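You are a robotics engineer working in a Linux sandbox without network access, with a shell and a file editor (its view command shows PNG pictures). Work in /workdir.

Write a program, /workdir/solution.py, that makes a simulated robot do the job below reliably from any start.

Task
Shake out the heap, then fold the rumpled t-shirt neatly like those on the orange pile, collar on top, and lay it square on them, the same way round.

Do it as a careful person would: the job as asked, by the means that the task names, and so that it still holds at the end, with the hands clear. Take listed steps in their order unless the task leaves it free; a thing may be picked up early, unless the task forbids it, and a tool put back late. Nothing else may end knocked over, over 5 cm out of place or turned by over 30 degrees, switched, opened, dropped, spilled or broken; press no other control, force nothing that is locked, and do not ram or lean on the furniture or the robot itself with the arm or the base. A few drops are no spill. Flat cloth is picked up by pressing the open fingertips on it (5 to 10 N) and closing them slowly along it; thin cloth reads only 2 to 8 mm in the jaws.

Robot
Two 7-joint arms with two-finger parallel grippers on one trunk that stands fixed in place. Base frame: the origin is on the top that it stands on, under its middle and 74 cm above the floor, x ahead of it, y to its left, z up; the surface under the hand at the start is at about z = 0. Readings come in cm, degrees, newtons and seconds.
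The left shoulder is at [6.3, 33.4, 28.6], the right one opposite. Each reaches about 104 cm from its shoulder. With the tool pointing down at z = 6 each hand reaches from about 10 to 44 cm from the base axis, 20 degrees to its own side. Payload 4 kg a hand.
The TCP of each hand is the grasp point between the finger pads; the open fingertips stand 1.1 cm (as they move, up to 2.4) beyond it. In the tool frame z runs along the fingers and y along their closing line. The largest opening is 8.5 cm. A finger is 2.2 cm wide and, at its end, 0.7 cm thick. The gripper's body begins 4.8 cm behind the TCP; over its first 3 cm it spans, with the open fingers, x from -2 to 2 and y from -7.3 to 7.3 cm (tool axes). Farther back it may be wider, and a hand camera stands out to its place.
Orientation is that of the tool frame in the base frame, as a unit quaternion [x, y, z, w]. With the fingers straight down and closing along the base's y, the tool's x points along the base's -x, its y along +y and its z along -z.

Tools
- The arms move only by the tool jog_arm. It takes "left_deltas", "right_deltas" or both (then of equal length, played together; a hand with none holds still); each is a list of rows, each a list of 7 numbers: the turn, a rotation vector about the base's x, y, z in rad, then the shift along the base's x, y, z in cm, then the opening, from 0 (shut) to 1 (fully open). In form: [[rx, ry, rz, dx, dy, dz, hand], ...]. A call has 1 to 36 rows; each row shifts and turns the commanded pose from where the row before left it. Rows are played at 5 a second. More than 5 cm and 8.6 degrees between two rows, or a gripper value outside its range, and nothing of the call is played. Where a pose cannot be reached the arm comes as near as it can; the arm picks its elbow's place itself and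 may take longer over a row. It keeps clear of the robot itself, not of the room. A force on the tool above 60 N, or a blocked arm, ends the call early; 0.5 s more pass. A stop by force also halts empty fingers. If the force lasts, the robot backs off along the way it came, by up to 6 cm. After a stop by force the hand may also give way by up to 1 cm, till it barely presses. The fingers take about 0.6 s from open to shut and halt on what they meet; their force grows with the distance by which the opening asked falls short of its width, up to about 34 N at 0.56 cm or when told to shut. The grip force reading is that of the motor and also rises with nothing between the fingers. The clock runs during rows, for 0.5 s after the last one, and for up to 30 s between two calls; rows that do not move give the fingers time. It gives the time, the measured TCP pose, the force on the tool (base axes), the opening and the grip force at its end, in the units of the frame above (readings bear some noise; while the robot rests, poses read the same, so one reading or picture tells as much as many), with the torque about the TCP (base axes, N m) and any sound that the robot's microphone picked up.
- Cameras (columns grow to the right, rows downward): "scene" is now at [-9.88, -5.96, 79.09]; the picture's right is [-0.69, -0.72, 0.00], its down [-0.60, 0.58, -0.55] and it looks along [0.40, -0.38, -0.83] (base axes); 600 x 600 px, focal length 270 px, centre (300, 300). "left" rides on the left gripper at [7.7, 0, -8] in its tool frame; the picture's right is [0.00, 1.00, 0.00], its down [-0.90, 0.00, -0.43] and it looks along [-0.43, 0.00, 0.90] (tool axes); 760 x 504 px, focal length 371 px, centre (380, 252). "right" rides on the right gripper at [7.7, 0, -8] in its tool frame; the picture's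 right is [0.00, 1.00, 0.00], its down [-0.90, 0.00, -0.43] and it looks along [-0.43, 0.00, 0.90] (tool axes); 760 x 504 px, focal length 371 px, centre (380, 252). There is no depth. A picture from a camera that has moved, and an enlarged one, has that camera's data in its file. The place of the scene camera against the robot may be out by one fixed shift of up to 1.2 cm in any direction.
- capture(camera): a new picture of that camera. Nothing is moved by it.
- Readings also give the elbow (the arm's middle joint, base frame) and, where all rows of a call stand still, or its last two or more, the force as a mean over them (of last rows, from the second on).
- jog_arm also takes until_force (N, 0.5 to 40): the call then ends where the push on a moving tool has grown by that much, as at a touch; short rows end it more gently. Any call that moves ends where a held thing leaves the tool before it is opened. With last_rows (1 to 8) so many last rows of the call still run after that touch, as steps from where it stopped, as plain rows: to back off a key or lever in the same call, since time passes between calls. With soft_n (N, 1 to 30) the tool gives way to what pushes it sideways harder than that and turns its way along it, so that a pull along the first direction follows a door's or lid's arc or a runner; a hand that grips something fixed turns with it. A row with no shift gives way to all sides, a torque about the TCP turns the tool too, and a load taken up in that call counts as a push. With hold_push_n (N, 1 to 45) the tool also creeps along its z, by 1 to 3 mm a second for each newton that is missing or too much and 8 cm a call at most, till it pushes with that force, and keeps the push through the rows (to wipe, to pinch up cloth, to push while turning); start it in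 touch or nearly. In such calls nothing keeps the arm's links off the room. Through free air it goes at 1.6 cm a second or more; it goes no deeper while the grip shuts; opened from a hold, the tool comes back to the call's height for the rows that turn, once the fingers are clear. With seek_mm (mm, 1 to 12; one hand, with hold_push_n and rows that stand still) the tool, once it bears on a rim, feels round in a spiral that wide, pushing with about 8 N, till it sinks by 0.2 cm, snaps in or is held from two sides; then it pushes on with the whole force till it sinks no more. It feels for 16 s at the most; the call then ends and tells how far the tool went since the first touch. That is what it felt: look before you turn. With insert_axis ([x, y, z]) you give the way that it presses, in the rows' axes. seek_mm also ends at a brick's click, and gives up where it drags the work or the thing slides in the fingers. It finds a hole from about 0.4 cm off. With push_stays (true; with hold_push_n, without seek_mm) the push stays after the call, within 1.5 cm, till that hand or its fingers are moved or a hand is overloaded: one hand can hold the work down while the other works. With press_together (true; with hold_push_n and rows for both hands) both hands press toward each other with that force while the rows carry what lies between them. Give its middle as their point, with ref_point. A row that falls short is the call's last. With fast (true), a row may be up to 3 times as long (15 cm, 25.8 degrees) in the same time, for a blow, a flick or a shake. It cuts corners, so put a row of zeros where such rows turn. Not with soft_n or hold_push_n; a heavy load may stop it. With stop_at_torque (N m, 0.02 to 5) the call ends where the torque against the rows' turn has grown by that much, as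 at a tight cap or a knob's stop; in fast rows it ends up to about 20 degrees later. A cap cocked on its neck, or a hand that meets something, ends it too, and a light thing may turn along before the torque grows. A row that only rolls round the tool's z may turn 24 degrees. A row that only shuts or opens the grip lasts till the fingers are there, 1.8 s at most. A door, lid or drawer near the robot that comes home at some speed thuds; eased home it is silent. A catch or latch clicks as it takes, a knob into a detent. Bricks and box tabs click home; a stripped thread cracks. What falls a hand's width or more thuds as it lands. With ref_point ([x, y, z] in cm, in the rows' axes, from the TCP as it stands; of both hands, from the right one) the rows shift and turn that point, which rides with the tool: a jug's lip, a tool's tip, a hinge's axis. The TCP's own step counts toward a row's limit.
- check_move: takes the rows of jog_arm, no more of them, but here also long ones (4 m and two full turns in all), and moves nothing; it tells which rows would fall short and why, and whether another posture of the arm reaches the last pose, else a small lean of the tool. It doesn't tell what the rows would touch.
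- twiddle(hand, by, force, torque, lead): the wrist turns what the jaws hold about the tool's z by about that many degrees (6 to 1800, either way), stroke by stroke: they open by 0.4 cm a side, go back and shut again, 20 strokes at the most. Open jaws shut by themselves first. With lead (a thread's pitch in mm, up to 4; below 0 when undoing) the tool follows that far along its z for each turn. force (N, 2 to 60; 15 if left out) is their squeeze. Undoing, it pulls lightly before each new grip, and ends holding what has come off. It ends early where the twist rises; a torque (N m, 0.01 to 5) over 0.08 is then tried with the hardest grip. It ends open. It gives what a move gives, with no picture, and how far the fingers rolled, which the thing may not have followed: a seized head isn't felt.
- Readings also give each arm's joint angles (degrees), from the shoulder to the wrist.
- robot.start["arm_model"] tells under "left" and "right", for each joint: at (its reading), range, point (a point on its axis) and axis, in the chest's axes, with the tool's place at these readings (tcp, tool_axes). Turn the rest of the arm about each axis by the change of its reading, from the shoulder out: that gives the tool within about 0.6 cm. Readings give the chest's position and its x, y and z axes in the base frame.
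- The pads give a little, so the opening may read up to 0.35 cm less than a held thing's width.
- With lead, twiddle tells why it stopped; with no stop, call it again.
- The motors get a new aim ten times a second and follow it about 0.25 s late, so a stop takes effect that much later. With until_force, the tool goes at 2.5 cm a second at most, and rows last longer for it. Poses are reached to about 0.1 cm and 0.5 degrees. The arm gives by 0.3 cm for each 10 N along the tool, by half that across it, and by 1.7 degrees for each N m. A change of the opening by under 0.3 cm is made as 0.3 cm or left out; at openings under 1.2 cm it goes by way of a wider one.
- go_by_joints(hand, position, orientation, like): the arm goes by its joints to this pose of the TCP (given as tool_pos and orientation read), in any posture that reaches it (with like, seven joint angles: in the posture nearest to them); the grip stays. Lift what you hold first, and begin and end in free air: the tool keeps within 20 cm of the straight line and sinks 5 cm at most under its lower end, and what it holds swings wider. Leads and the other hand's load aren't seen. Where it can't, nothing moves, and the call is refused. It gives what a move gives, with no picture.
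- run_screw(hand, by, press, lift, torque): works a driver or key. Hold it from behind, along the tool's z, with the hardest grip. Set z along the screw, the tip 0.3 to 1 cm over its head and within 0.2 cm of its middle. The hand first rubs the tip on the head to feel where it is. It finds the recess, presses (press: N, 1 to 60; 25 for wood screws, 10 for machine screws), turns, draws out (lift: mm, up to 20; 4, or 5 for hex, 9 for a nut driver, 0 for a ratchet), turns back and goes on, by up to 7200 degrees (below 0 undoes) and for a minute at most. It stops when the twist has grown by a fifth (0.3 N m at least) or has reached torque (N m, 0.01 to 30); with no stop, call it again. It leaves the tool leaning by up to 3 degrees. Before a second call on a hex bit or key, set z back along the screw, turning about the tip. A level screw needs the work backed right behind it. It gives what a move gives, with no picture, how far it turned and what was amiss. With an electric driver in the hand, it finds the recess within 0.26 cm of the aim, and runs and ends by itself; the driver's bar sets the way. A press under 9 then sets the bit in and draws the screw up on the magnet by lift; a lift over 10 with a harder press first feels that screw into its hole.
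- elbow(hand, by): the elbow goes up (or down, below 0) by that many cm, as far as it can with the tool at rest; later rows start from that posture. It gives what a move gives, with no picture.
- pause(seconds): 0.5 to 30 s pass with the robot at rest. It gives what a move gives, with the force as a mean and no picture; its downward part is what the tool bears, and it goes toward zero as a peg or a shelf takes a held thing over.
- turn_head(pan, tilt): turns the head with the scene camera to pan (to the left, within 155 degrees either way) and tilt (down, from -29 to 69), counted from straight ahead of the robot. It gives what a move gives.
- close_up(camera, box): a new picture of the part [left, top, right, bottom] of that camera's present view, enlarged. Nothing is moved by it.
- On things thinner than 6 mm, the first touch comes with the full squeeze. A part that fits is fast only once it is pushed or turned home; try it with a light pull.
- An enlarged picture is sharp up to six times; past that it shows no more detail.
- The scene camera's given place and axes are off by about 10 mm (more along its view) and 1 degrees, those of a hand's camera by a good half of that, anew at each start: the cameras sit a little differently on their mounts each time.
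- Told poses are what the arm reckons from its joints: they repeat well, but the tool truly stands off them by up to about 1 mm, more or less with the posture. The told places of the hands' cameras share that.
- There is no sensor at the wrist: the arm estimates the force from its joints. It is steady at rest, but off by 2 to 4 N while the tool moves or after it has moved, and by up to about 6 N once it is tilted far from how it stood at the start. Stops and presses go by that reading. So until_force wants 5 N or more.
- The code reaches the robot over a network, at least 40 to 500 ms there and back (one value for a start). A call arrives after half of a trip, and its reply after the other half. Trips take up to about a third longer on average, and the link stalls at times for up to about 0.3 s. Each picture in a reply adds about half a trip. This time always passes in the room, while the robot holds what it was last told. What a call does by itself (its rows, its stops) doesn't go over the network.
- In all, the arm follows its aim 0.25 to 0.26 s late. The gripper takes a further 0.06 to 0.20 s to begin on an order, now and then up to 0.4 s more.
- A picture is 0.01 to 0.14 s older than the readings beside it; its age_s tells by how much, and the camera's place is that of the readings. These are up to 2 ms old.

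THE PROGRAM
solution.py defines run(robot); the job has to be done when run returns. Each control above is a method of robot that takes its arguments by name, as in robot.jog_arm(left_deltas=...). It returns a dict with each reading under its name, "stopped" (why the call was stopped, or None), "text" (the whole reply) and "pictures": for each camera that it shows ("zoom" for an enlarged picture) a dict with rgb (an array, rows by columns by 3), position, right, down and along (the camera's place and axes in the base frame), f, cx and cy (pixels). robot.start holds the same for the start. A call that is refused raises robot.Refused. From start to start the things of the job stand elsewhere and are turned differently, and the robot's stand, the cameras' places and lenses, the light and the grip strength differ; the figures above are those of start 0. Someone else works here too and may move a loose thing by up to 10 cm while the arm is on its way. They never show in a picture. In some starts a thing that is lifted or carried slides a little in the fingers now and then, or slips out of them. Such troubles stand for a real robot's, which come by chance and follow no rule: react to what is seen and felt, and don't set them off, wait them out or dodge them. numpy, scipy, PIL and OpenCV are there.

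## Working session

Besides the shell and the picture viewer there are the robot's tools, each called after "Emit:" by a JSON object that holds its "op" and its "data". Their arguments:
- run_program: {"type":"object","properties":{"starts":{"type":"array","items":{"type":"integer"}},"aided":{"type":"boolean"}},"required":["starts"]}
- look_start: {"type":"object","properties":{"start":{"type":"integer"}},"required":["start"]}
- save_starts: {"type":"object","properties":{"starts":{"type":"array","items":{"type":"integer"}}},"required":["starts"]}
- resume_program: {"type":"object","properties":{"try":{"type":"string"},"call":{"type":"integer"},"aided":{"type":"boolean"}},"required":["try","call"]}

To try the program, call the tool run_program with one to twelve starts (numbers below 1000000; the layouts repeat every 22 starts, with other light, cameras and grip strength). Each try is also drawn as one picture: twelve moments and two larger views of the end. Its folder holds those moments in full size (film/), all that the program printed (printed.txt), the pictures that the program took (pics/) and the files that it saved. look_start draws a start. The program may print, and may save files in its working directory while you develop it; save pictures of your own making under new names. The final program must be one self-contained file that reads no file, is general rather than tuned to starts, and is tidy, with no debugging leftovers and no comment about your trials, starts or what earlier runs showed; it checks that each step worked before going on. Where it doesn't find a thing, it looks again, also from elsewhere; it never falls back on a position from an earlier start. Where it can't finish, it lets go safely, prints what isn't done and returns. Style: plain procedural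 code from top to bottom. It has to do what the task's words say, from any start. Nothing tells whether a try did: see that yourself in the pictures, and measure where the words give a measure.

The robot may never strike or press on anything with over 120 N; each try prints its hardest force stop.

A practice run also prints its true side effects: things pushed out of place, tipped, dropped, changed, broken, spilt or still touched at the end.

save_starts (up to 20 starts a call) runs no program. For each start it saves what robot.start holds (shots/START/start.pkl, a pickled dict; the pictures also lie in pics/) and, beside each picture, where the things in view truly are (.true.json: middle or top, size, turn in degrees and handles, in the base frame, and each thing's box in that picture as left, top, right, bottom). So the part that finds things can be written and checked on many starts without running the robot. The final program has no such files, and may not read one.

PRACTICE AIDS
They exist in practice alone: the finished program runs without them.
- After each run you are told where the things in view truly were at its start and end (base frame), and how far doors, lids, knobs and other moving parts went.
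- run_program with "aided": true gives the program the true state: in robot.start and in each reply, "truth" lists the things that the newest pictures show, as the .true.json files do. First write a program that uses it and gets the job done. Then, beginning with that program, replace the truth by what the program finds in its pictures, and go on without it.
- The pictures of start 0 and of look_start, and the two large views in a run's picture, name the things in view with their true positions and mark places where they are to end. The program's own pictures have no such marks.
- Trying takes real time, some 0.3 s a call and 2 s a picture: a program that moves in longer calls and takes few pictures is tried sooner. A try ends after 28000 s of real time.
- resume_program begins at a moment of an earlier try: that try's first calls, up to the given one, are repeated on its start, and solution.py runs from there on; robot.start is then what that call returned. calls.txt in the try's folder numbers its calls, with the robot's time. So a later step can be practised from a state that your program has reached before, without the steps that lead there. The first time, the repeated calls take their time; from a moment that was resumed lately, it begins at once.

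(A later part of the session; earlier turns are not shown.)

```bash
cd /workdir; cat src/75_shirt.py src/80_opening.py
```

```text
# ---------------------------------------------------------------- the shirt's shape
# In the shirt's own frame the hem lies along x and the collar toward y.

HALF_OUTLINE = np.array([[17.7, 0], [17.6, 29.6], [21, 27.6], [27, 36.3], [17.3, 43.8], [6, 47.2], [0, 45.8]])
OUTLINE = np.vstack([HALF_OUTLINE, HALF_OUTLINE[-2::-1] * [-1, 1]])
SIDE_CORNERS = HALF_OUTLINE[[0, 3]]  # the hem's corner and the sleeve's tip
SIDE_GRIPS = SIDE_CORNERS + [[-INSET, 2], [-INSET, 0]]
HALF_WIDTH, SHIRT_LENGTH = 10.6, 47.0  # with both sides folded
END_INSET = 2.4  # cm from the folded sides to where the hands hold an end
FOLD_INSET = 3.0  # and from the last fold


def area(mask):
    return mask.sum() * PIXEL ** 2


def signed_distance(mask):
    """How far (cm) each pixel lies outside the mask; below 0 inside."""
    return PIXEL * (distance_transform_edt(~mask) - distance_transform_edt(mask))


SHAPE = signed_distance(cv2.fillPoly(np.zeros((320, 320), np.uint8),
                                     [np.round((OUTLINE + [40, 16]) / PIXEL).astype(np.int32)], 1) > 0)


def off_shirt(points):
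    """How far points of the shirt's frame lie outside its outline."""
    return map_coordinates(SHAPE, np.moveaxis((points + [40, 16]) / PIXEL, -1, 0)[::-1], order=1, mode="nearest")


def read(view, image, xy):
    """The values of an image of the plan view's size at the points."""
    return map_coordinates(image.astype(float), np.moveaxis((xy - view.xy[0, 0]) / PIXEL, -1, 0)[::-1], order=1, mode="nearest")


def shirt_view(view):
    """The plan view with the pile taken out of it, and with the shirt's patch and the seen part of its rim."""
    eye = view.pic["position"]
    on_top = eye[:2] + (view.xy - eye[:2]) * (eye[2] - known.pile_top) / (eye[2] - view.z)
    view.seen &= np.minimum(pile_distance(view.xy), pile_distance(on_top)) > 1.2
    cloth = view.cloth & view.seen & (np.minimum(*wall_distances(view.xy)) > -8)
    view.shirt = [*blobs(cv2.morphologyEx(cloth.astype(np.uint8), cv2.MORPH_CLOSE, disc(0.8)), 60), cloth & False][0]
    view.bare = view.seen & ~view.shirt
    view.rim = view.xy[view.shirt & (signed_distance(view.bare) < 1.5 * PIXEL)]
    return view


def beyond_fold(points, fold):
    """How far points lie beyond a fold, which is [heading, distance from the shirt's middle]."""
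    return (points - [0, 25]) @ unit(fold[0]) - fold[1]


def folded_over(points, fold):
    return points - 2 * np.maximum(beyond_fold(points, fold), 0)[..., None] * unit(fold[0])


def off_layers(points, fold):
    """How far points lie outside each of the two layers of the folded shirt."""
    beyond = beyond_fold(points, fold)
    return np.maximum([off_shirt(points), off_shirt(points - 2 * beyond[..., None] * unit(fold[0]))], beyond)


def radii(points, middle):
    """How far the points reach from the middle in each of 72 directions."""
    out = np.zeros(72)
    np.maximum.at(out, np.round(angle(points - middle) / 5).astype(int) % 72, length(points - middle))
    return out


def fit_sheet(view):
    """(misfit in cm, frame, fold) of the once folded shirt that matches the patch best."""
    grid, edge = square((0, 25), 80, 1.0).reshape(-1, 2), between(np.vstack([OUTLINE, OUTLINE[:1]]), 6)
    middle = view.xy[view.shirt].mean(0)
    turned = np.array([np.roll(radii(view.xy[view.shirt], middle), -k) for k in range(72)])
    guesses = []
    for fold in [(heading, distance) for heading in range(0, 360, 10) for distance in range(0, 22, 3)]:
        body = grid[off_layers(grid, fold).min(0) < 0]
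        errors = abs(turned - radii(body, body.mean(0))).mean(1)
        frame = np.array([*middle, 5.0 * errors.argmin()])
        guesses.append((errors.min(), *placed(-body.mean(0, keepdims=True), frame)[0], frame[2], *fold))
    to_bare, to_cloth, rim = signed_distance(view.bare), signed_distance(view.shirt), view.rim[::4]

    def misfit(x):
        model = placed(folded_over(edge, x[3:]), x[:3])
        uncovered = np.clip(read(view, to_cloth, model), 0, np.maximum(2 - 4 * read(view, to_bare, model), 0))
        return np.r_[off_layers(within(rim, x[:3]), x[3:]).min(0) / len(rim) ** 0.5, uncovered / len(edge) ** 0.5]

    best = min((least_squares(misfit, guess[1:], loss="soft_l1", f_scale=0.1, x_scale=[1, 1, 2, 3, 1], max_nfev=20)
                for guess in sorted(guesses)[:14]), key=lambda fit: length(fit.fun))
    return length(best.fun), best.x[:3], best.x[3:]


def outermost(view, guess, way, radius):
    """The point of the shirt's rim near the guess that lies farthest that way; the guess itself where the rim is hidden."""
    near = view.rim[length(view.rim - guess) < radius]
    return near[np.argmax(near @ way)] if view.seen[length(view.xy - guess) < 2.5].all() and len(near) else guess


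def side_grips(view, hem, sleeve, outward):
    """[(grips, outward heading)] for the side whose hem corner and sleeve tip lie about there; [] if they are not free."""
    along = normed(sleeve - hem)
    hem = outermost(view, outermost(view, hem, 0.6 * outward - along, 5) + 2 * along, outward, 1.2)
    edges = np.array([hem, outermost(view, sleeve, outward + 0.4 * along, 5)])
    free = pile_distance(edges).min() > 2 and view.shirt[length(view.xy - edges[1] + outward) < 2].any()
    return [(edges - INSET * outward, angle(outward))] if free else []


def fitted_sides(view):
    """The grips for each side whose hem corner and sleeve lie free, if the shirt lies flat or folded once."""
    misfit, frame, fold = fit_sheet(view)
    log('sheet',round(misfit,2),fold,'area',area(view.shirt))
    dbg(view,'sheet',view.shirt,lines=[placed(folded_over(between(np.vstack([OUTLINE,OUTLINE[:1]]),10),fold),frame)])
    sides = []
    for side in (1, -1) if misfit < 1.25 else ():
        beyond = beyond_fold(SIDE_CORNERS * [side, 1], fold)
        layer = int(beyond.sum() > 0)
        corners, grips = (folded_over(points * [side, 1], fold) for points in (SIDE_CORNERS, SIDE_GRIPS))
        if ((abs(beyond) < 5) | ((off_layers(grips, fold)[1 - layer] > 1.5) & ((beyond > 0) == layer))).all():
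            hem, sleeve = placed(corners, frame)
            sides += side_grips(view, hem, sleeve, unit(angle(sleeve - hem) + 90 * side * (2 * layer - 1)))
    return sides


def likely_side(view, ends):
    """The grips for the side from the tip of a spread shirt to the first of its held ends that is a side's length away."""
    tip = view.rim[np.argmax(abs((view.rim - ends[0]) @ unit(angle(ends[1] - ends[0]) + 90)))]
    for end, other in (ends, ends[::-1]):
        hem = outermost(view, end, normed(end - other), 7)
        outward = unit(angle(tip - hem) + 90)
        outward *= np.sign(outward @ (hem - other))
        armpit = read(view, signed_distance(view.shirt), between([hem, tip], 20)[8:]).max()
        if 30 < length(tip - hem) < 45 and armpit > 1.2:
            return side_grips(view, hem, tip, outward)
    return []


def facing_side(hem, sleeve):
    """1 if the print faces to the right of the line from the hem's corner to the sleeve that the shirt hangs by, else -1."""
    along = normed(SIDE_GRIPS[1] - SIDE_GRIPS[0])
    chest = within(square((0, 33), 28), np.array([*SIDE_GRIPS[0], angle(along)]))
    points = hem + chest[..., :1] * normed(sleeve - hem) - chest[..., 1:] * UP
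    view = view_of(scene_picture(points[::110, ::110].reshape(-1, 3)), points)
    closed = solid(cv2.morphologyEx(view.cloth.astype(np.uint8), cv2.MORPH_CLOSE, disc(0.8)) > 0)
    log('front: cloth',area(closed),'seen',area(view.seen),'print',area(printed(view,closed))); keep('front',view.rgb); _pickle.dump((view,hem,sleeve,DEV.shirt),open(f'front_{DEV.n:03d}.pkl','wb'))
    if area(closed) < 250:
        raise Failed("the shirt does not hang open")
    camera_on_right = unit(angle(sleeve - hem) - 90) @ (known.scene["position"] - hem)[:2] > 0
    return 1 if camera_on_right == (area(printed(view, closed)) > 4) else -1


def crease_frame(view, frame, side):
    """The frame, moved and turned so that the shirt's straight edge lies at x = side * HALF_WIDTH; None if none is seen."""
    for band in (6, 3):
        rim = within(view.rim, frame) - [side * HALF_WIDTH, 0]
        rim = rim[(abs(rim[:, 0]) < band) & (abs(rim[:, 1] - 22.5) < 19)][::3]
        if len(rim) < 20 or np.ptp(rim[:, 1]) < 18:
            return None
        slope, offset = theilslopes(rim[:, 0], rim[:, 1], method="joint")[:2]
        frame = np.array([*placed([[offset, 0]], frame)[0], frame[2] - np.degrees(np.arctan(slope))])
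    return frame


def reach_along(points, xs):
    """How far the points reach along y at each of the xs."""
    return np.array([points[abs(points[:, 0] - x) < 1.2, 1].max(initial=-99) for x in xs])


def from_hem(view, frame):
    """The frame, moved along its y to the shirt's hem, and the shirt's points in it."""
    points = within(view.xy[view.shirt], frame)
    hem = -np.median(reach_along(points * [1, -1], np.arange(-6, 7, 2)))
    return np.array([*placed([[0, hem]], frame)[0], frame[2]]), points - [0, hem]


def open_side(view, frame, side):
    """The frame of the once folded shirt, in it the grips of its open side, and whether it lies neatly and face down."""
    log('FRAME z',frame)
    crease = crease_frame(view, frame, side)
    planned=frame
    frame, points = from_hem(view, frame if crease is None else crease)
    dbg(view,'z',view.shirt,lines=[placed(ONCE_FOLDED*[side,1],frame)])
    rim = within(view.rim, frame) * [-side, 1]
    corner = rim[np.argmax(rim @ [0.6, -0.8])]
    hem = rim[np.argmax(rim[:, 0] - 3 * abs(rim[:, 1] - corner[1] - 2))]
    sleeve = rim[np.argmax(rim @ [0.96, 0.28] - 3 * np.maximum(hem[1] + 24 - rim[:, 1], 0))]
    neat = (crease is not None and 12.2 < hem[0] < 21.5 and abs(hem[1] - 2) < 4 and 24.3 < sleeve[0] < 30.5
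            and reach_along(points, (-7, -4, 4, 7)).min() > 43 and area(printed(view, view.shirt)) < 4)
    log('! open',crease is not None,within(frame[:2],planned),wrap(frame[2]-planned[2]).round(),hem,sleeve,reach_along(points, (-7, -4, 4, 7)).min(),area(printed(view, view.shirt)),neat)
    return frame, (np.array([hem, sleeve]) - [INSET, 0]) * [-side, 1], neat


def measure_strip(view, frame):
    """The frame of the shirt with both sides folded (its hem at y = 0), its length, and the grips at its shoulders."""
    log('FRAME strip',frame); dbg(view,'strip',view.shirt,lines=[placed(STRIP,frame)])
    edges = [crease_frame(view, frame, side) for side in (1, -1)]
    edges = [frame if edge is None else edge for edge in edges]
    ends = np.array([placed([[side * HALF_WIDTH, 0], [side * HALF_WIDTH, 45]], edge) for side, edge in zip((1, -1), edges)])
    frame, points = from_hem(view, np.array([*ends[:, 0].mean(0), angle(ends[:, 1].mean(0) - ends[:, 0].mean(0)) - 90]))
    xs = (length(ends[0, 1] - ends[1, 1]) / 2 - END_INSET) * np.array([1, -1])
    width, size, shoulders = np.ptp(points[:, 0]), points[:, 1].max(), reach_along(points, xs)
    log('! strip',length(ends[0]-ends[1]),'wide',round(width,1),'len',round(size,1),'shoulders',shoulders)
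    if abs(width - 2 * HALF_WIDTH) > 3 or abs(size - SHIRT_LENGTH) > 3 or size - shoulders.min() > 4.5:
        raise Untidy("the sides are not folded neatly")
    return frame, size, np.c_[xs, shoulders - INSET]


def measure_packet(view, frame):
    """The frame of the wholly folded shirt, which like the pile's has x toward the collar, its length and its fold's grips."""
    log('FRAME packet',frame); dbg(view,'packet',view.shirt)
    if area(view.shirt) < 300:
        raise Untidy("the folded shirt was not seen")
    box, _, fill = box_of(view, view.shirt)
    box[2] = frame[2] + wrap(4 * (box[2] - frame[2])) / 4
    points = within(view.xy[view.shirt], box)
    size, (likeness, front) = np.ptp(points, axis=0), find_face(view.pic, view.z, known.pile_face, box)
    log('! packet',size,round(100*fill),round(100*likeness),within(front[:2],box),front[2]-box[2])
    if (abs(size - known.pile_size - 0.8) > 2.6).any() or fill < 0.84 or likeness < 0.6 or abs(within(front, box)[1]) > 2.8:
        raise Untidy("the shirt is not folded like those on the pile")
    ys = (size[1] / 2 - END_INSET) * np.array([1, -1])
    return box, size[0], np.c_[FOLD_INSET - reach_along(points[:, ::-1] * [1, -1], ys), ys]


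# ---------------------------------------------------------------- shaking the shirt out
# Spread between a corner of its hem (at +x) and the far sleeve, the shirt lies as a sheet that is folded once.

SHEET = np.array([[29, -1], [15, 21], [19, 27], [10, 33], [-14, 24], [-23, 13], [-28, -1]])
SHEET_TIP = SHEET[3]
SHEET_GRIPS = np.array([[24.5, 0], [8, 29]])  # at the hem's corner and the sleeve of its free side


def find_shirt():
    """A plan view of the shirt on the table, looking first where it was last put."""
    size = 84
    for look in (watch, watch, watch, look_down, watch):
        view = look(known.shirt, size, 0.5)
        follow_pile(view.pic, 2.5)
        view = shirt_view(view)
        expected, known.shirt = known.shirt, view.xy[view.shirt].mean(0) if view.shirt.any() else known.shirt
        if view.shirt.any() and size == 84 and length(known.shirt - expected) < 14:
            dbg(view,'shirt',view.shirt); log('shirt area',area(view.shirt))
            return view
        size = 84 if view.shirt.any() else 170
    known.shirt, known.held = known.pile[:2], None
    raise Untidy("the shirt was not seen on the table")


def take_heap(heap, floor):
    """Take the top of the heap in the hand that reaches it best, deeper each time that the fingers shut on nothing."""
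    hand = min(HANDS, key=lambda h: reach_cost(h, at([heap] * 2, [5, 40])).sum() + 0.02 * length(heap - known.shoulder[h][:2]))
    path = plan_strokes({hand: at([heap] * 3, [floor, 20, 40])}, 0, 90)[1][hand]
    pose = changed(path[0], opening=4.5)
    approach({hand: changed(path, 5 * UP)}, {hand: changed(pose, (9 - floor) * UP)})
    for z in () if floor else (6.5, 3):
        play({hand: [changed(pose, z * UP), changed(pose, z * UP, 0)]})
        if holds(hand):
            return hand
    pinch({hand: path}, pose[3] + 90)
    return hand


def take_corner(hand, view, corner, hidden=0.0):
    """Pinch a corner of the shirt; hidden is how much bare table (cm) a high corner may cover in the view."""
    points = view.xy[view.shirt]
    outward = normed(corner - points[length(points - corner) < 5].mean(0))
    pinch(plan_strokes({hand: at([corner - (INSET + hidden) * outward] * 3, [0, 15, 30])}, angle(outward), 30)[1], angle(outward))


def take_far_corner(view, best_hand):
    """Pinch a corner that stands out, far from where the shirt was last held; best_hand does if it can. Gives the hand."""
    middle, rim = view.xy[view.shirt].mean(0), view.rim
    corners = rim[np.unique(np.argmax(rim @ unit(np.arange(0, 360, 15)).T, 0))]
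    grips = at(corners - INSET * normed(corners - middle), 0)
    bluntness = np.array([area(view.shirt & (length(view.xy - corner) < 8)) for corner in corners])
    costs = 0.2 * bluntness - length(corners[:, None] - known.held).min(1) + np.random.default_rng().normal(0, 1, len(corners))
    hand, corner = np.unravel_index(np.argmin([costs + 0.5 * reach_cost(h, grips) + 8 * (h != best_hand) for h in HANDS]),
                                    (2, len(corners)))
    dbg(view,'apex',view.shirt,[corners[corner],*known.held])
    sight = normed(middle - view.pic["position"][:2])
    hidden = 3.5 * max(normed(corners[corner] - middle) @ sight, 0) if area(view.shirt) < 850 else 0
    take_corner(HANDS[hand], view, corners[corner], hidden)
    return HANDS[hand]


def trail(hand, high, low, tail):
    """Lift the shirt high and shake it, then draw it down and along so that its lowest tip lies on the table."""
    run, now, other = high - low, fingertips(hand), OTHER[hand]
    own = np.array([[0, 0, high], [run / 2, 0, (high + low) / 2], [run, 0, low]])

    def reach(frames):
        points = {hand: placed(own, frames), other: placed([[run - tail, 0, 0]] * 3, frames)}
        return (pair_cost(*(points[h][:, 2:] for h in HANDS)) + reach_cost(hand, points[hand]).max(1)
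                + 0.02 * length(frames[:, :2] - now[:2]))

    frame = best_frames([[-3, -5], [run + 4, -8], [run + 4, 8], [-3, 5]], reach)[0][1]
    own, known.shirt = placed(own, frame), placed([[run / 2, 0]], frame)[0]
    log('trail frame',frame)
    points = np.vstack([between([now, at(now + 0.3 * (own[0] - now), max(now[2], 0.6 * high)), own[0]], 2), own[1:]])
    path = plan_strokes({hand: np.vstack([now, points])}, slack=120)[1][hand]
    make_way(hand, path)
    follow({hand: path[1:2]})
    ready_elbows({hand: path[2:]})
    follow({hand: path[2:5]})
    shake([hand])
    follow({hand: path[5:]})
    return placed([[run - tail, 0]], frame)[0]


def take_tip(hand, tip):
    """Pinch the tip of the tail that trails from the other hand, looking for it anew if that fails."""
    holder = fingertips(OTHER[hand])[:2]
    for tries_left in (2, 1, 0):
        view = shirt_view(look_down(tip, 70, 0.5, [hand], 46 - 4 * tries_left))
        if view.shirt.any():
            points = view.xy[view.shirt]
            tip = points[np.argmax(points @ normed(tip - holder))]
            dbg(view,'tip',view.shirt,[tip,holder]); log('tip',tip)
            try:
                return take_corner(hand, view, tip)
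            except Missed:
                pass
    raise Failed("the shirt's tip was not caught")


def by_hand(pair, first_hand):
    return dict(zip((first_hand, OTHER[first_hand]), pair))


def in_hands(pair, first_hand, frames):
    """Each hand's path of the pair, placed in the frames."""
    return by_hand([placed(points, frames) for points in pair], first_hand)


def rough_cost(pair, first_hand, frames):
    return pair_cost(**in_hands(pair, first_hand, frames))


def spread_points(span, swing, drop=35):
    """The hem's and the sleeve's paths that lay down the hanging sheet, which at first is swung round its lowest tip."""
    y, z = np.array([(drop + 2.5, drop + 4), (drop + 2, drop - 1), (drop / 2 + 2, drop / 2 + 2.5), (1.5, 6), (0, 1)]).T
    tips, along = np.c_[0 * y + SHEET_TIP[0], y], unit(swing * y / y[0])
    return np.array([at(tips + (end - SHEET_TIP[0]) * along, z) for end in (span / 2, -span / 2)])


@remembered
def spread_places():
    """(cost, frame, mirror, swing, hem's hand) of the best places for spreading the shirt and taking its free side."""
    places = []
    for side, hand, swing in product((1, -1), HANDS, (0, 22)):
        mirror = np.array([SIGNS[hand], side, 1])
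        laying, grips = spread_points(53, swing)[:, [4, 2, 0]] * mirror, SHEET_GRIPS * mirror[:2]
        taking = joined(at(grips, 0), at(grips, 15))

        def taking_costs(frames):
            return [rough_cost(taking, h, frames) + hold_cost(h) for h in HANDS]

        def reach(frames):
            tips = placed(SHEET_TIP * [[1, side], [-1, side]], frames)
            cramped = np.maximum(7 - pile_distance(tips), 0) ** 2 @ [1, 0.15][::SIGNS[hand]]
            return rough_cost(laying, hand, frames) + np.minimum(*taking_costs(frames)) + cramped + 0.2 * swing

        for cost, frame in best_frames(SHEET * mirror[:2], reach, 3):
            taker, outward = HANDS[np.argmin(taking_costs(frame))], angle(mirror[:2] * [31, 18])
            cost += pinch_cost(taking, taker, frame, outward, 30) - rough_cost(taking, taker, frame)
            cost += pinch_cost(laying, hand, frame, 90 - 90 * SIGNS[hand], 90) - rough_cost(laying, hand, frame)
            places.append((cost, frame, mirror, swing, hand))
    places = sorted(places, key=lambda place: place[0])
    log('places spread',[(round(c),f.round().tolist(),m[1],s,h) for c,f,m,s,h in places[:5]])
    return places[:4]


def spread(tip_hand):
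    """Stretch the shirt between the two hands, shake it out and lay it down. Its lowest tip is mostly a hem's corner."""
    starts = {h: fingertips(h) for h in HANDS}

    def plans():
        for rough, frame, mirror, swing, hand in spread_places():
            points = np.hstack([spread_points(39, swing)[:, :1], spread_points(53, swing)]) * mirror
            cost, paths = plan_carry(starts, in_hands(points, hand, frame), slack=90)
            log('spread',rough,frame,mirror,cost,swing,hand,tip_hand)
            yield rough + 0.5 * cost + 25 * (hand != tip_hand), paths, placed(mirror[None, :2] * [0, 15], frame)[0]

    _, paths, known.shirt = cheapest(plans(), spread_places()[0][0] + 25)
    ready_elbows(paths)
    paths = carry(paths)
    apart = paths["left"][1:, :3] - paths["right"][1:, :3]
    wider = normed(at(apart, 0)) * (stretch(58) - 53) / 2
    paths = {h: changed(paths[h][1:], sign * wider) for h, sign in SIGNS.items()}
    follow({h: [path[0]] * 2 for h, path in paths.items()})
    shake(HANDS, 2)
    snap('hang')
    follow({h: path[1:] for h, path in paths.items()}, 4.0)
    known.held, known.fold = np.array([fingertips(h)[:2] for h in (tip_hand, OTHER[tip_hand])]), None
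    release(HANDS, 3 * normed(apart[-1, :2]) * [[1], [-1]])


def shake_out(hand):
    """With the shirt in one hand: find its lowest corner for the other hand, and spread it between them."""
    take_tip(OTHER[hand], trail(hand, 60, 26, 31))
    spread(OTHER[hand])


def lay_down(hand, high):
    """Shake what the hand holds and lay it on the free table at length."""
    trail(hand, high, 4, 0)
    known.held, known.fold = fingertips(hand)[None, :2], None
    release([hand])


def loosen():
    """Pick up the heap, or the shirt from where it was put on the pile, shake it and lay it down."""
    on_pile = pile_distance(known.shirt) < -5
    if on_pile:
        known.held = known.shirt[None]
    else:
        find_shirt()
    lay_down(take_heap(known.shirt, known.pile_top * on_pile), 42)


def let_go():
    """Let down what the hands hold, on the free table, and open them."""
    holding = [h for h in HANDS if holds(h) and fingertips(h)[2] > 9][:1]
    try:
        release([h for h in HANDS if not known.pose[h][6] and h not in holding])
        for hand in holding:
            lay_down(hand, max(fingertips(hand)[2], 36))
    except Failed as why:
        print(f"Letting go where the hands are: {why}.")
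    release([h for h in HANDS if not known.pose[h][6]])
```

```bash
cd /workdir; cat src/85_folding.py src/99_run.py; cat dev/devtools.py
```

```text
# ---------------------------------------------------------------- the folds and their places
# The shirt is folded face down: one side, then the other, then the shoulders onto the hem. It goes to the pile by
# that last fold. A pair of paths has the hem's before the sleeve's, or that toward the shirt's +x before the other.

SIDE_SPAN = length(SIDE_GRIPS[1] - SIDE_GRIPS[0])
SHOULDER_GRIPS = np.array([[HALF_WIDTH - END_INSET, 42.5], [END_INSET - HALF_WIDTH, 42.5]])
STRIP = np.array([[HALF_WIDTH, 0], [HALF_WIDTH, SHIRT_LENGTH], [-HALF_WIDTH, SHIRT_LENGTH], [-HALF_WIDTH, 0]])
ONCE_FOLDED = np.vstack([STRIP[:2], HALF_OUTLINE[-2::-1] * [-1, 1]])
SLANT = 0.12


def joined(*parts):
    """One pair of paths from pairs of points and pairs of paths."""
    return np.concatenate([np.reshape(part, (2, -1, 3)) for part in parts], 1)


def over(starts, creases, height):
    """The paths on which held cloth goes from the starts to their mirror images beyond the creases."""
    out = (starts - creases)[:, None]
    rise = length(out) * [0.55, 0.72, 0.52, 0] + [1.5, 1.5, 1.5, height]
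    return at(creases[:, None] + out * np.array([[0.65], [0], [-0.65], [-1]]), rise)


def first_fold_points(side, tight, span=SIDE_SPAN):
    """The paths that lay down the shirt which hangs by one side, and fold that side over along side * x.

    Unless room is tight, they draw the shirt on a little, which smooths it.
    """
    crease = np.array([[-31.5, 43], [-31, 38.5], [-22, 32], [-7.5, 19], [0.3, 9.3]] + [[HALF_WIDTH, 1.5]] * 4)
    flap = np.array([[0, 1]] * 4 + [[0.45, 0.89], [0.87, 0.5], [0, 0.8], [-0.7, 0.55], [-1, 0]])
    if tight:
        crease[:4, 0] += [3.5, 3.5, 2.5, 1]
        flap[5] = [0.3, 0.95]
    behind, pair = HALF_WIDTH - crease[:, 0], []
    for x, y in SIDE_GRIPS:
        across, up = (crease + (x - HALF_WIDTH + 0.6) * flap).T
        pair.append(np.c_[side * across, y + SLANT * behind, up + SLANT * (20 - y) * np.minimum(behind / 15, 1)])
    middle = np.mean(pair, 0)
    return middle + normed(pair - middle) * (span - np.linspace(0, 1.5, len(flap)))[:, None] / 2


def open_grips(side):
    """Where the open side is held, when the other one is folded along side * x."""
    return SIDE_GRIPS * [-side, 1]


def second_fold_points(side, grips):
    """The paths that fold the open side over: with the collar in the middle, and a little farther at the springy hem."""
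    at_sleeve = np.clip(HALF_WIDTH + 2 * (abs(grips[1, 0]) - SIDE_GRIPS[1, 0]), 9.8, 11.4)
    at_hem = np.clip(abs(grips[0, 0]) + INSET - 5.8, 7.2, 8.8)
    start, end = np.array([[at_hem, 3], [at_sleeve, 36]]) * [-side, 1]
    along = normed(end - start)
    return joined(at(grips, 0), over(grips, start + ((grips - start) @ along)[:, None] * along, 1.8))


def halving_points(grips=SHOULDER_GRIPS, size=SHIRT_LENGTH):
    """The paths that fold the shoulders onto the hem."""
    return joined(at(grips, 0), over(grips, np.c_[grips[:, 0], [size / 2 - 0.5] * 2], 2.5))


def stacking_points(ys=SHOULDER_GRIPS[:, 0], size=SHIRT_LENGTH / 2 + 1):
    """The paths, in the pile's frame, that lay the folded shirt on it, collar first, as it hangs by its last fold."""
    end, drop = size / 2 - 0.2, size - FOLD_INSET + 0.2
    way = (-1, drop + 4), (-1, drop + 1.2), (1.5, drop - 2.5), (0.57 * drop, 0.52 * drop), (0.86 * drop, 5), (drop, 2)
    return np.array([[[end - back, y, known.pile_top + z] for back, z in way] for y in ys])


def pinch_cost(pair, first_hand, frame, outward, slack):
    """The planned cost of a pair of paths in the frame, which start with a pinch."""
    return plan_strokes(in_hands(pair, first_hand, frame), frame[2] + outward, slack)[0]


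@remembered
def stackers():
    """The hands that take the folded shirt to the pile, first that for its +x side; just one if the other cannot reach it."""
    cost, hand = min((pinch_cost(stacking_points()[:, [1, 3, -1]], hand, known.pile, 0, 0), hand) for hand in HANDS)
    if cost < 300:
        return hand, OTHER[hand]
    return min(HANDS, key=lambda h: length(known.pile[:2] - known.shoulder[h][:2])),


def plan_stacking(frame, size, grips):
    """(cost, paths) to take the folded shirt, which lies in the frame with x toward its collar, to the pile."""
    turns = [None]
    if len(stackers()) == 1:
        grips, turn = grips.mean(0, keepdims=True), wrap(known.pile[2] - frame[2])
        turns = [turn, turn - 360 * np.sign(turn)]
    starts = by_hand(placed(at(grips, 0), frame), stackers()[0])
    ends = in_hands(stacking_points(grips[:, 1], size), stackers()[0], known.pile)
    return cheapest((plan_carry(starts, ends, frame[2] + 180, 15, turn) for turn in turns), 45)


def halved(frame, size=SHIRT_LENGTH):
    """The frame of the folded shirt, with x toward the collar, that comes from a strip in the frame."""
    return np.array([*placed([[0, size / 4]], frame)[0], frame[2] - 90])


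def searched_places(side, hem_hand, next_hand, tight):
    """(cost, frame) of the best places for the first fold, and for all that follows or for next_hand to take the other hem."""
    outline, fold = ONCE_FOLDED * [side, 1], SHOULDER_GRIPS * [1, 0.5]
    landing = (between(HALF_OUTLINE[:4], 4) + [0.5 if tight else 4, 1]) * [-side, 1]  # where the open side first touches the table
    steps = [(first_fold_points(side, tight)[:, [-1, 5, 3, 1]], [hem_hand], 0, 0)]
    if next_hand:
        steps += [(joined(at(open_grips(side), 0), at(open_grips(side), 5)), [next_hand], 90 + 90 * side, 30)]
    else:
        steps += [(second_fold_points(side, open_grips(side))[:, [0, 2, -1]], HANDS, 90 + 90 * side, 30),
                  (halving_points(SHOULDER_GRIPS + [0, 2])[:, [0, 2, -1]], HANDS, 90, 45),
                  (joined(at(fold, 0), at(fold, 12)), HANDS if len(stackers()) == 1 else stackers()[:1], 90, 15)]

    def cramped(frames):
        corners = placed(np.vstack([SIDE_CORNERS * [-side, 1], SHOULDER_GRIPS + [0, 2]]), frames)
        from_pile = pile_distance(placed(landing, frames)).min(-1)
        return (np.maximum(4 - table_room(corners), 0) ** 2).sum(-1) + 3 * np.maximum(2 - from_pile, 0) ** 2

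    def reach(frames):
        costs = [np.min([rough_cost(pair, hand, frames) for hand in hands], 0) for pair, hands, *_ in steps]
        return 0.3 * costs[0] + sum(costs[1:]) + cramped(frames)

    def planned(frame):
        arms = np.array([pinch_cost(pair, min(hands, key=lambda hand: rough_cost(pair, hand, frame)), frame, *how)
                         for pair, hands, *how in steps])
        return 0.6 * arms.sum() + np.maximum(arms[1:] - 50, 0).sum() + cramped(frame) + crowding_cost(placed(covered(outline), frame), 4)

    places = sorted(((planned(frame), frame) for _, frame in best_frames(outline, reach, 6 if next_hand else 12, 4, 5)),
                    key=lambda place: place[0])[:4]
    places[0] = refined(planned, *places[0], outline.mean(0))
    if not next_hand:
        grips = np.c_[[FOLD_INSET - SHIRT_LENGTH / 4] * 2, SHOULDER_GRIPS[:, 0]]
        stacking = np.array([plan_stacking(halved(frame), SHIRT_LENGTH / 2, grips)[0] for _, frame in places])
        log('places stacking',stacking)
        places = sorted(((cost + 0.3 * more, frame) for (cost, frame), more in zip(places, stacking)), key=lambda place: place[0])
    log('places',side,hem_hand,next_hand,tight,[(round(c),f.round().tolist()) for c,f in places])
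    return places


@remembered
def first_fold_places(side, hem_hand, next_hand=None):
    """(cost, frame, whether room is tight) of the best places for the first fold."""
    places = [(cost, frame, False) for cost, frame in searched_places(side, hem_hand, next_hand, False)]
    if places[0][0] > 200:
        places += [(cost + 70, frame, True) for cost, frame in searched_places(side, hem_hand, next_hand, True)]
    return sorted(places, key=lambda place: place[0])[:4]


def laying_options(side, hem_hand):
    """(cost, frame, tight, way, whether folding goes on) for laying down the shirt that hangs by that side.

    Where the room does not let the folding go on, it is laid so that its other side can be taken.
    """
    best = {(s, h): first_fold_places(s, h)[0][0] for s in (1, -1) for h in HANDS}
    next_hand = min(best, key=best.get)[1]
    changing = 25 + min(best[-side, next_hand], min(best.values()) + 80)
    options = [(*place, side, True) for place in first_fold_places(side, hem_hand)]
    if options[0][0] > changing:
        options += [(cost + changing, frame, tight, way, False) for way in (1, -1)
                    for cost, frame, tight in first_fold_places(way, hem_hand, next_hand)]
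    return sorted(options, key=lambda option: option[0])[:4]


def hold_cost(hem_hand):
    """What it adds to the cost of folding, if the hem is taken in this hand rather than in the other one."""
    costs = {h: np.mean([laying_options(side, h)[0][0] for side in (1, -1)]) for h in HANDS}
    return 0.6 * (costs[hem_hand] - min(costs.values()))


def showing_points(hem_hand, near):
    """Points from which the shirt hangs by one side, with its face or its back toward the scene camera."""
    points = np.c_[[0, 0], SIDE_GRIPS[:, 1] - 19, SIDE_GRIPS[:, 0] + 31][:, None]

    def reach(frames):
        sight = frames[:, :2] - known.scene["position"][:2]
        return (rough_cost(points, hem_hand, frames) + 20 * (1 - abs((normed(sight) * unit(frames[:, 2])).sum(1)))
                + 0.1 * abs(length(sight) - 50) + 0.03 * length(frames[:, :2] - near))

    return in_hands(points, hem_hand, best_frames([[-4, -20], [4, -20], [4, 26], [-4, 26]], reach)[0][1])


# ---------------------------------------------------------------- folding

def take_side(sides):
    """Hang the shirt by the hem's corner and the sleeve of one of the sides. Gives the hem's hand, or None if it cannot."""
    extra = {h: hold_cost(h) for h in HANDS}
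    options = [(pair_cost(**by_hand(at(grips, 0)[:, None], h)), by_hand(at(grips, 0), h), outward, h)
               for grips, outward in sides for h in HANDS]

    def plans():
        for rough, starts, outward, hand in sorted(options, key=lambda option: option[0] + extra[option[3]]):
            if rough < 130:
                cost, paths = plan_carry(starts, showing_points(hand, starts[hand][:2]), outward, 30)
                if path_clearance({h: opened(path[[0, 0]], outward) for h, path in paths.items()}) > 0.3:
                    yield cost + extra[hand], paths, outward, hand

    plan = cheapest(plans(), 60)
    log('take side',[round(o[0]) for o in options],plan[0])
    if plan[0] > 150:
        return None
    _, paths, outward, hem_hand = plan
    pinch(paths, outward)
    carry(paths)
    return hem_hand


def fold_first_side(hem_hand, span):
    """Lay the hanging shirt down and fold the held side over. True if it is then meant to lie ready for the next fold."""
    span = min(span - 1, SIDE_SPAN + 1.5)
    apart = fingertips("left") - fingertips("right")
    follow({h: [changed(known.pose[h], sign * (span - length(apart)) / 2 * normed(apart))] for h, sign in SIGNS.items()})
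    shake(HANDS, 1)
    settle(HANDS)
    starts = {h: fingertips(h) for h in HANDS}
    side = facing_side(starts[hem_hand], starts[OTHER[hem_hand]])

    def plans():
        for rough, frame, tight, way, last in laying_options(side, hem_hand):
            cost, paths = plan_carry(starts, in_hands(first_fold_points(way, tight, span), hem_hand, frame), slack=30)
            log('  option',round(rough),round(cost),frame,tight,way,last)
            yield rough + 0.5 * cost + max(cost - 200, 0), paths, frame, way, last

    cost, paths, frame, way, last = cheapest(plans(), laying_options(side, hem_hand)[0][0] + 25)
    log('first fold',way,hem_hand,round(cost),frame,'span',span,'side',side,last)
    known.shirt = placed([[-5 * way, 23]], frame)[0]
    paths = carry(paths)
    settle(HANDS)
    snap('zhang')
    follow({h: path[1:6] for h, path in paths.items()}, 3.5)
    follow({h: path[6:] for h, path in paths.items()}, 2.5)
    known.held, known.fold = fingertips(hem_hand)[None, :2], (frame, way)
    release(HANDS, -3.5 * way * unit(frame[2]))
    return last


def fold_over(points, frame, outward, slack, thickness):
    """Pinch the shirt's edge at the start of a pair of paths in the frame, fold it over and let go."""
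    hands = sorted(HANDS, key=lambda hand: rough_cost(points, hand, frame))
    cost, paths = cheapest((plan_strokes(in_hands(points, hand, frame), outward, slack) for hand in hands), 25)
    log('! fold',round(cost))
    pinch(paths, outward, thickness)
    known.held, known.fold = frame[None, :2], None
    follow({h: path[1:] for h, path in paths.items()}, 2.7)
    release(HANDS, -3.5 * unit(outward))


def fold_second_side(frame, side):
    """Fold the open side over, so that the strip is as wide as the pile. Gives the strip's frame."""
    frame, grips, neat = open_side(find_shirt(), frame, side)
    if not neat:
        raise Untidy("the first fold is not neat")
    fold_over(second_fold_points(side, grips), frame, frame[2] + 90 + 90 * side, 30, 0.1)
    known.shirt = placed([[0, 23]], frame)[0]
    return frame


def fold_in_half(frame):
    """Fold the strip's shoulders onto its hem. Gives the frame of the folded shirt, with x toward the collar."""
    frame, size, grips = measure_strip(find_shirt(), frame)
    fold_over(halving_points(grips, size), frame, frame[2] + 90, 45, 0.3)
    known.shirt = halved(frame, size)[:2]
    return halved(frame, size)


def lay_on_pile(frame):
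    """Lift the folded shirt by its last fold and lay it on the pile. Gives the face that it had on the table."""
    if not follow_pile(look_down(known.pile, 44, known.pile_top).pic):
        raise Untidy("the pile's top does not lie free")
    view = shirt_view(look_down(frame, 50, 1.0))
    frame, size, grips = measure_packet(view, frame)
    cost, paths = plan_stacking(frame, size, grips)
    log('! move',round(cost))
    pinch(paths, frame[2] + 180, 0.5)
    paths = carry(paths, 3.5)
    settle(paths)
    snap('over',26)
    follow({h: path[1:] for h, path in paths.items()}, 2.5)
    snap('down',22)
    known.shirt, known.held = known.pile[:2], None
    release(paths, -3.5 * unit(known.pile[2]))
    return face(view.pic, view.z, frame)


def check_stack(own_face):
    """Look whether the shirt has kept its shape and lies square on the pile, with nothing hanging over."""
    view = look_down(known.pile, 50, known.pile_top + 1)
    likeness, frame = find_face(view.pic, view.z, own_face, known.pile)
    eye, cloth = view.pic["position"], view.xy[[*blobs(view.cloth), view.seen][0]]
    beyond = np.min([pile_distance(eye[:2] + (cloth - eye[:2]) * (eye[2] - z) / (eye[2] - view.z))
                     for z in (0, view.z / 2, view.z + 1)], 0).max()
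    off = within(frame, known.pile)
    dbg(view,'endclose',lines=[placed(np.array([[1,1],[1,-1],[-1,-1],[-1,1]])*known.pile_size/2,known.pile)]); log('FRAME endclose',known.pile)
    log('! done',round(100*likeness),off,frame[2]-known.pile[2],'beyond',round(beyond,1)); log('TRUTH',DEV.truth)
    if likeness < 0.75 or abs(off).max() > 2 or abs(frame[2] - known.pile[2]) > 7 or beyond > 2.6:
        raise Untidy("the shirt does not lie neatly and square on the pile")


# ---------------------------------------------------------------- the job

TIME_LIMIT = 1200  # seconds, after which the shirt is not shaken out anew


def retried(step, *arguments):
    """Do a step, and again with a new look if the hands lost the cloth or found no way."""
    for _ in range(2):
        try:
            return step(*arguments)
        except Untidy:
            raise
        except Failed as why:
            print(f"Trying again: {why}.")
            log('FAILED',why,[f.name for f in _tb.extract_tb(_sys.exc_info()[2])][1:])
            let_go()
    return step(*arguments)


def free_sides(view):
    """The grips for the sides by which the shirt can be hung, going by its outline and by how it was laid down."""
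    sides = fitted_sides(view)
    if not sides and known.fold:
        frame, grips, _ = open_side(view, *known.fold)
        if abs(length(grips[1] - grips[0]) - SIDE_SPAN) < 5:
            outward = unit(frame[2] + 90 + 90 * known.fold[1])
            sides = side_grips(view, *placed(grips, frame) + INSET * outward, outward)
    if not sides and len(known.held) == 2:
        sides = likely_side(view, known.held)
        log('! guess',len(sides))
    return sides


def hang_by_side():
    """Shake the shirt out until one side lies free, and hang it by that. Gives the hem's hand and the hands' span."""
    for _ in range(10):
        dev_gate()
        if known.held is None:
            loosen()
        view = find_shirt()
        hem_hand = area(view.shirt) > 700 and take_side(free_sides(view))
        if not hem_hand:
            shake_out(take_far_corner(view, OTHER[spread_places()[0][-1]]))
            continue
        span = stretch(48)
        if span < 32:
            raise Failed("the hands do not hold one side of the shirt")
        if span < 45:
            return hem_hand, span
        spread(hem_hand)
    raise Failed("the shirt did not come open")


def fold_and_stack():
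    for _ in range(4):
        if fold_first_side(*retried(hang_by_side)):
            break
    frame = retried(fold_second_side, *known.fold)
    frame = retried(fold_in_half, frame)
    own_face = retried(lay_on_pile, frame)
    retried(check_stack, own_face)


def run(robot):
    begin(robot)
    try:
        pics = survey()
        map_reach()
        find_pile_and_heap(pics)
    except Failed as why:
        print(f"Not done: {why}.")
        return
    known.held = known.fold = None
    for _ in range(25):
        try:
            fold_and_stack()
            print("The shirt lies folded on the pile.")
            log('! SUCCESS')
            if not dev_again(): return
        except Failed as why:
            print(f"Starting over: {why}.")
            log('FAILED',why,[f.name for f in _tb.extract_tb(_sys.exc_info()[2])][1:])
            let_go()
        if known.reading["time"] > TIME_LIMIT:
            break
    print("Not done: the shirt does not lie neatly folded on the pile.")
# practice-only wrapper: logs calls and the true state
import time as _time, pickle as _pickle, os as _os, traceback as _tb
np.set_printoptions(precision=1,suppress=True,linewidth=220)
DEV=SimpleNamespace(f=open('log.txt','a'),t0=_time.time(),n=0,shirt=None,truth=None,k=0)
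def log(*a): print(*a,file=DEV.f,flush=True)
def _note(r):
    if r.get('truth'):
        DEV.truth=r['truth']
        for t in r['truth']:
            if 'club' in t['name']: DEV.shirt=t
def own(i): return np.array(DEV.shirt['own_corners'][i])
def save_state():
    d={k:v for k,v in vars(known).items() if k not in('robot',)}
    _pickle.dump(d,open(f'state_{DEV.n}.pkl','wb')); log('## state saved at call',DEV.n)
def load_state(robot,path):
    vars(known).update(_pickle.load(open(path,'rb'))); known.robot=robot; DEV.n=int(path.split('_')[-1][:-4])
def keep(name,img):
    DEV.k+=1; cv2.imwrite(f'dbg_{DEV.n:03d}_{name}.png',np.ascontiguousarray(img[...,::-1]) if img.ndim==3 else img)
class Logged:
    def __init__(s,r): s.r=r; s.start=r.start; s.Refused=r.Refused; _note(r.start)
    def __getattr__(s,name):
        def f(**k):
            if _time.time()-DEV.t0>WALL: raise OutOfTime()
            t=_time.time(); r=getattr(s.r,name)(**k); _note(r); DEV.n+=1
            if 'left_tool_pos' in r:
                with open('calls.pkl','ab') as fh: _pickle.dump((name,k,{a:b for a,b in r.items() if a not in('pictures','truth')}),fh)
            if 'left_tool_pos' in r:
                extra=[l[:230] for l in r['text'].split('\n') if not l.startswith(('left_','right_','chest','head','time','left joints','right joints','stop'))]
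                rows=len(k.get('left_deltas',k.get('right_deltas',[])))
                o=' '.join(f"{h[0].upper()}{np.array(r[h+'_tool_pos'])} y{known.pose[h][3]:.0f} l{known.pose[h][4]:.0f},{known.pose[h][5]:.0f} w{r[h+'_width']} F{np.array(r[h+'_force'])}" for h in HANDS if h+'_deltas' in k or not rows)
                log(f"[{DEV.n} {name}{rows} t={r['time']} wall={_time.time()-t:.0f}/{_time.time()-DEV.t0:.0f}]",o,r['stopped'] or '',extra or '')
                for h in HANDS:
                    e=length(arm_shape(h,known.pose[h])[0][0][-4]-r[h+'_elbow'])
                    if e>10 and h+'_deltas' in k: log('      ELBOW',h,'off by',round(e),r[h+'_joint angles'])
                if DEV.shirt and DEV.shirt!=getattr(DEV,'last',None): DEV.last=t=DEV.shirt; log('      own',t['own_corners'],'neck',t['neck'],'open',t['lies_open'],'top',t['top_z'])
            else: log(f'[{DEV.n} {name} {k if name!="check_move" else r["text"]}]')
            return r
        return f
def dbg(view,name,blob=None,pts=(),lines=()):
    im=view.rgb.copy(); im[~view.seen]//=2; labels=[]
    px=lambda p: tuple(np.round((np.asarray(p)[:2]-view.xy[0,0])/PIXEL).astype(int).tolist())
    if blob is not None: cv2.drawContours(im,cv2.findContours(blob.astype(np.uint8),cv2.RETR_EXTERNAL,cv2.CHAIN_APPROX_NONE)[0],-1,(255,255,0),1)
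    for l in lines: cv2.polylines(im,[np.array([px(p) for p in l])],True,(0,255,0),1)
    for p in pts: cv2.circle(im,px(p),2,(0,255,0),-1)
    if DEV.shirt:
        for i,c in enumerate(DEV.shirt['own_corners']+[DEV.shirt['neck']]): cv2.circle(im,px(c),2,(0,0,255),-1); labels.append(('0123N'[i],px(c)))
    im=np.ascontiguousarray(np.rot90(im[::-1],1)); n=len(im)
    for t,(u,v) in labels: cv2.putText(im,t,(n-1-v,n-1-u),0,0.4,(0,255,255),1)
    keep(name,im)
    _pickle.dump((dict(view.pic),view.xy[len(view.xy)//2,len(view.xy)//2],len(view.xy)*PIXEL,view.z,DEV.shirt,{k:getattr(known,k,None) for k in('room','pile','pile_size','pile_top','pose','shoulder')}),open(f'view_{DEV.n:03d}_{name}.pkl','wb'))
def snap(name,r=38):
    m=np.mean([fingertips(h) for h in HANDS if not known.pose[h][6]],0); m[2]=max(m[2]-18,m[2]/2)
    keep(name,take_picture('scene',m+r*np.array([known.scene['right'],-known.scene['right']]))['rgb'])
def start_no(): return int(_os.getcwd().split('start')[-1].split('_')[0])
def guarded(f):
    def g(robot):
        try: f(robot)
        except Exception: log(_tb.format_exc()); print(_tb.format_exc()[-300:])
    return g
```

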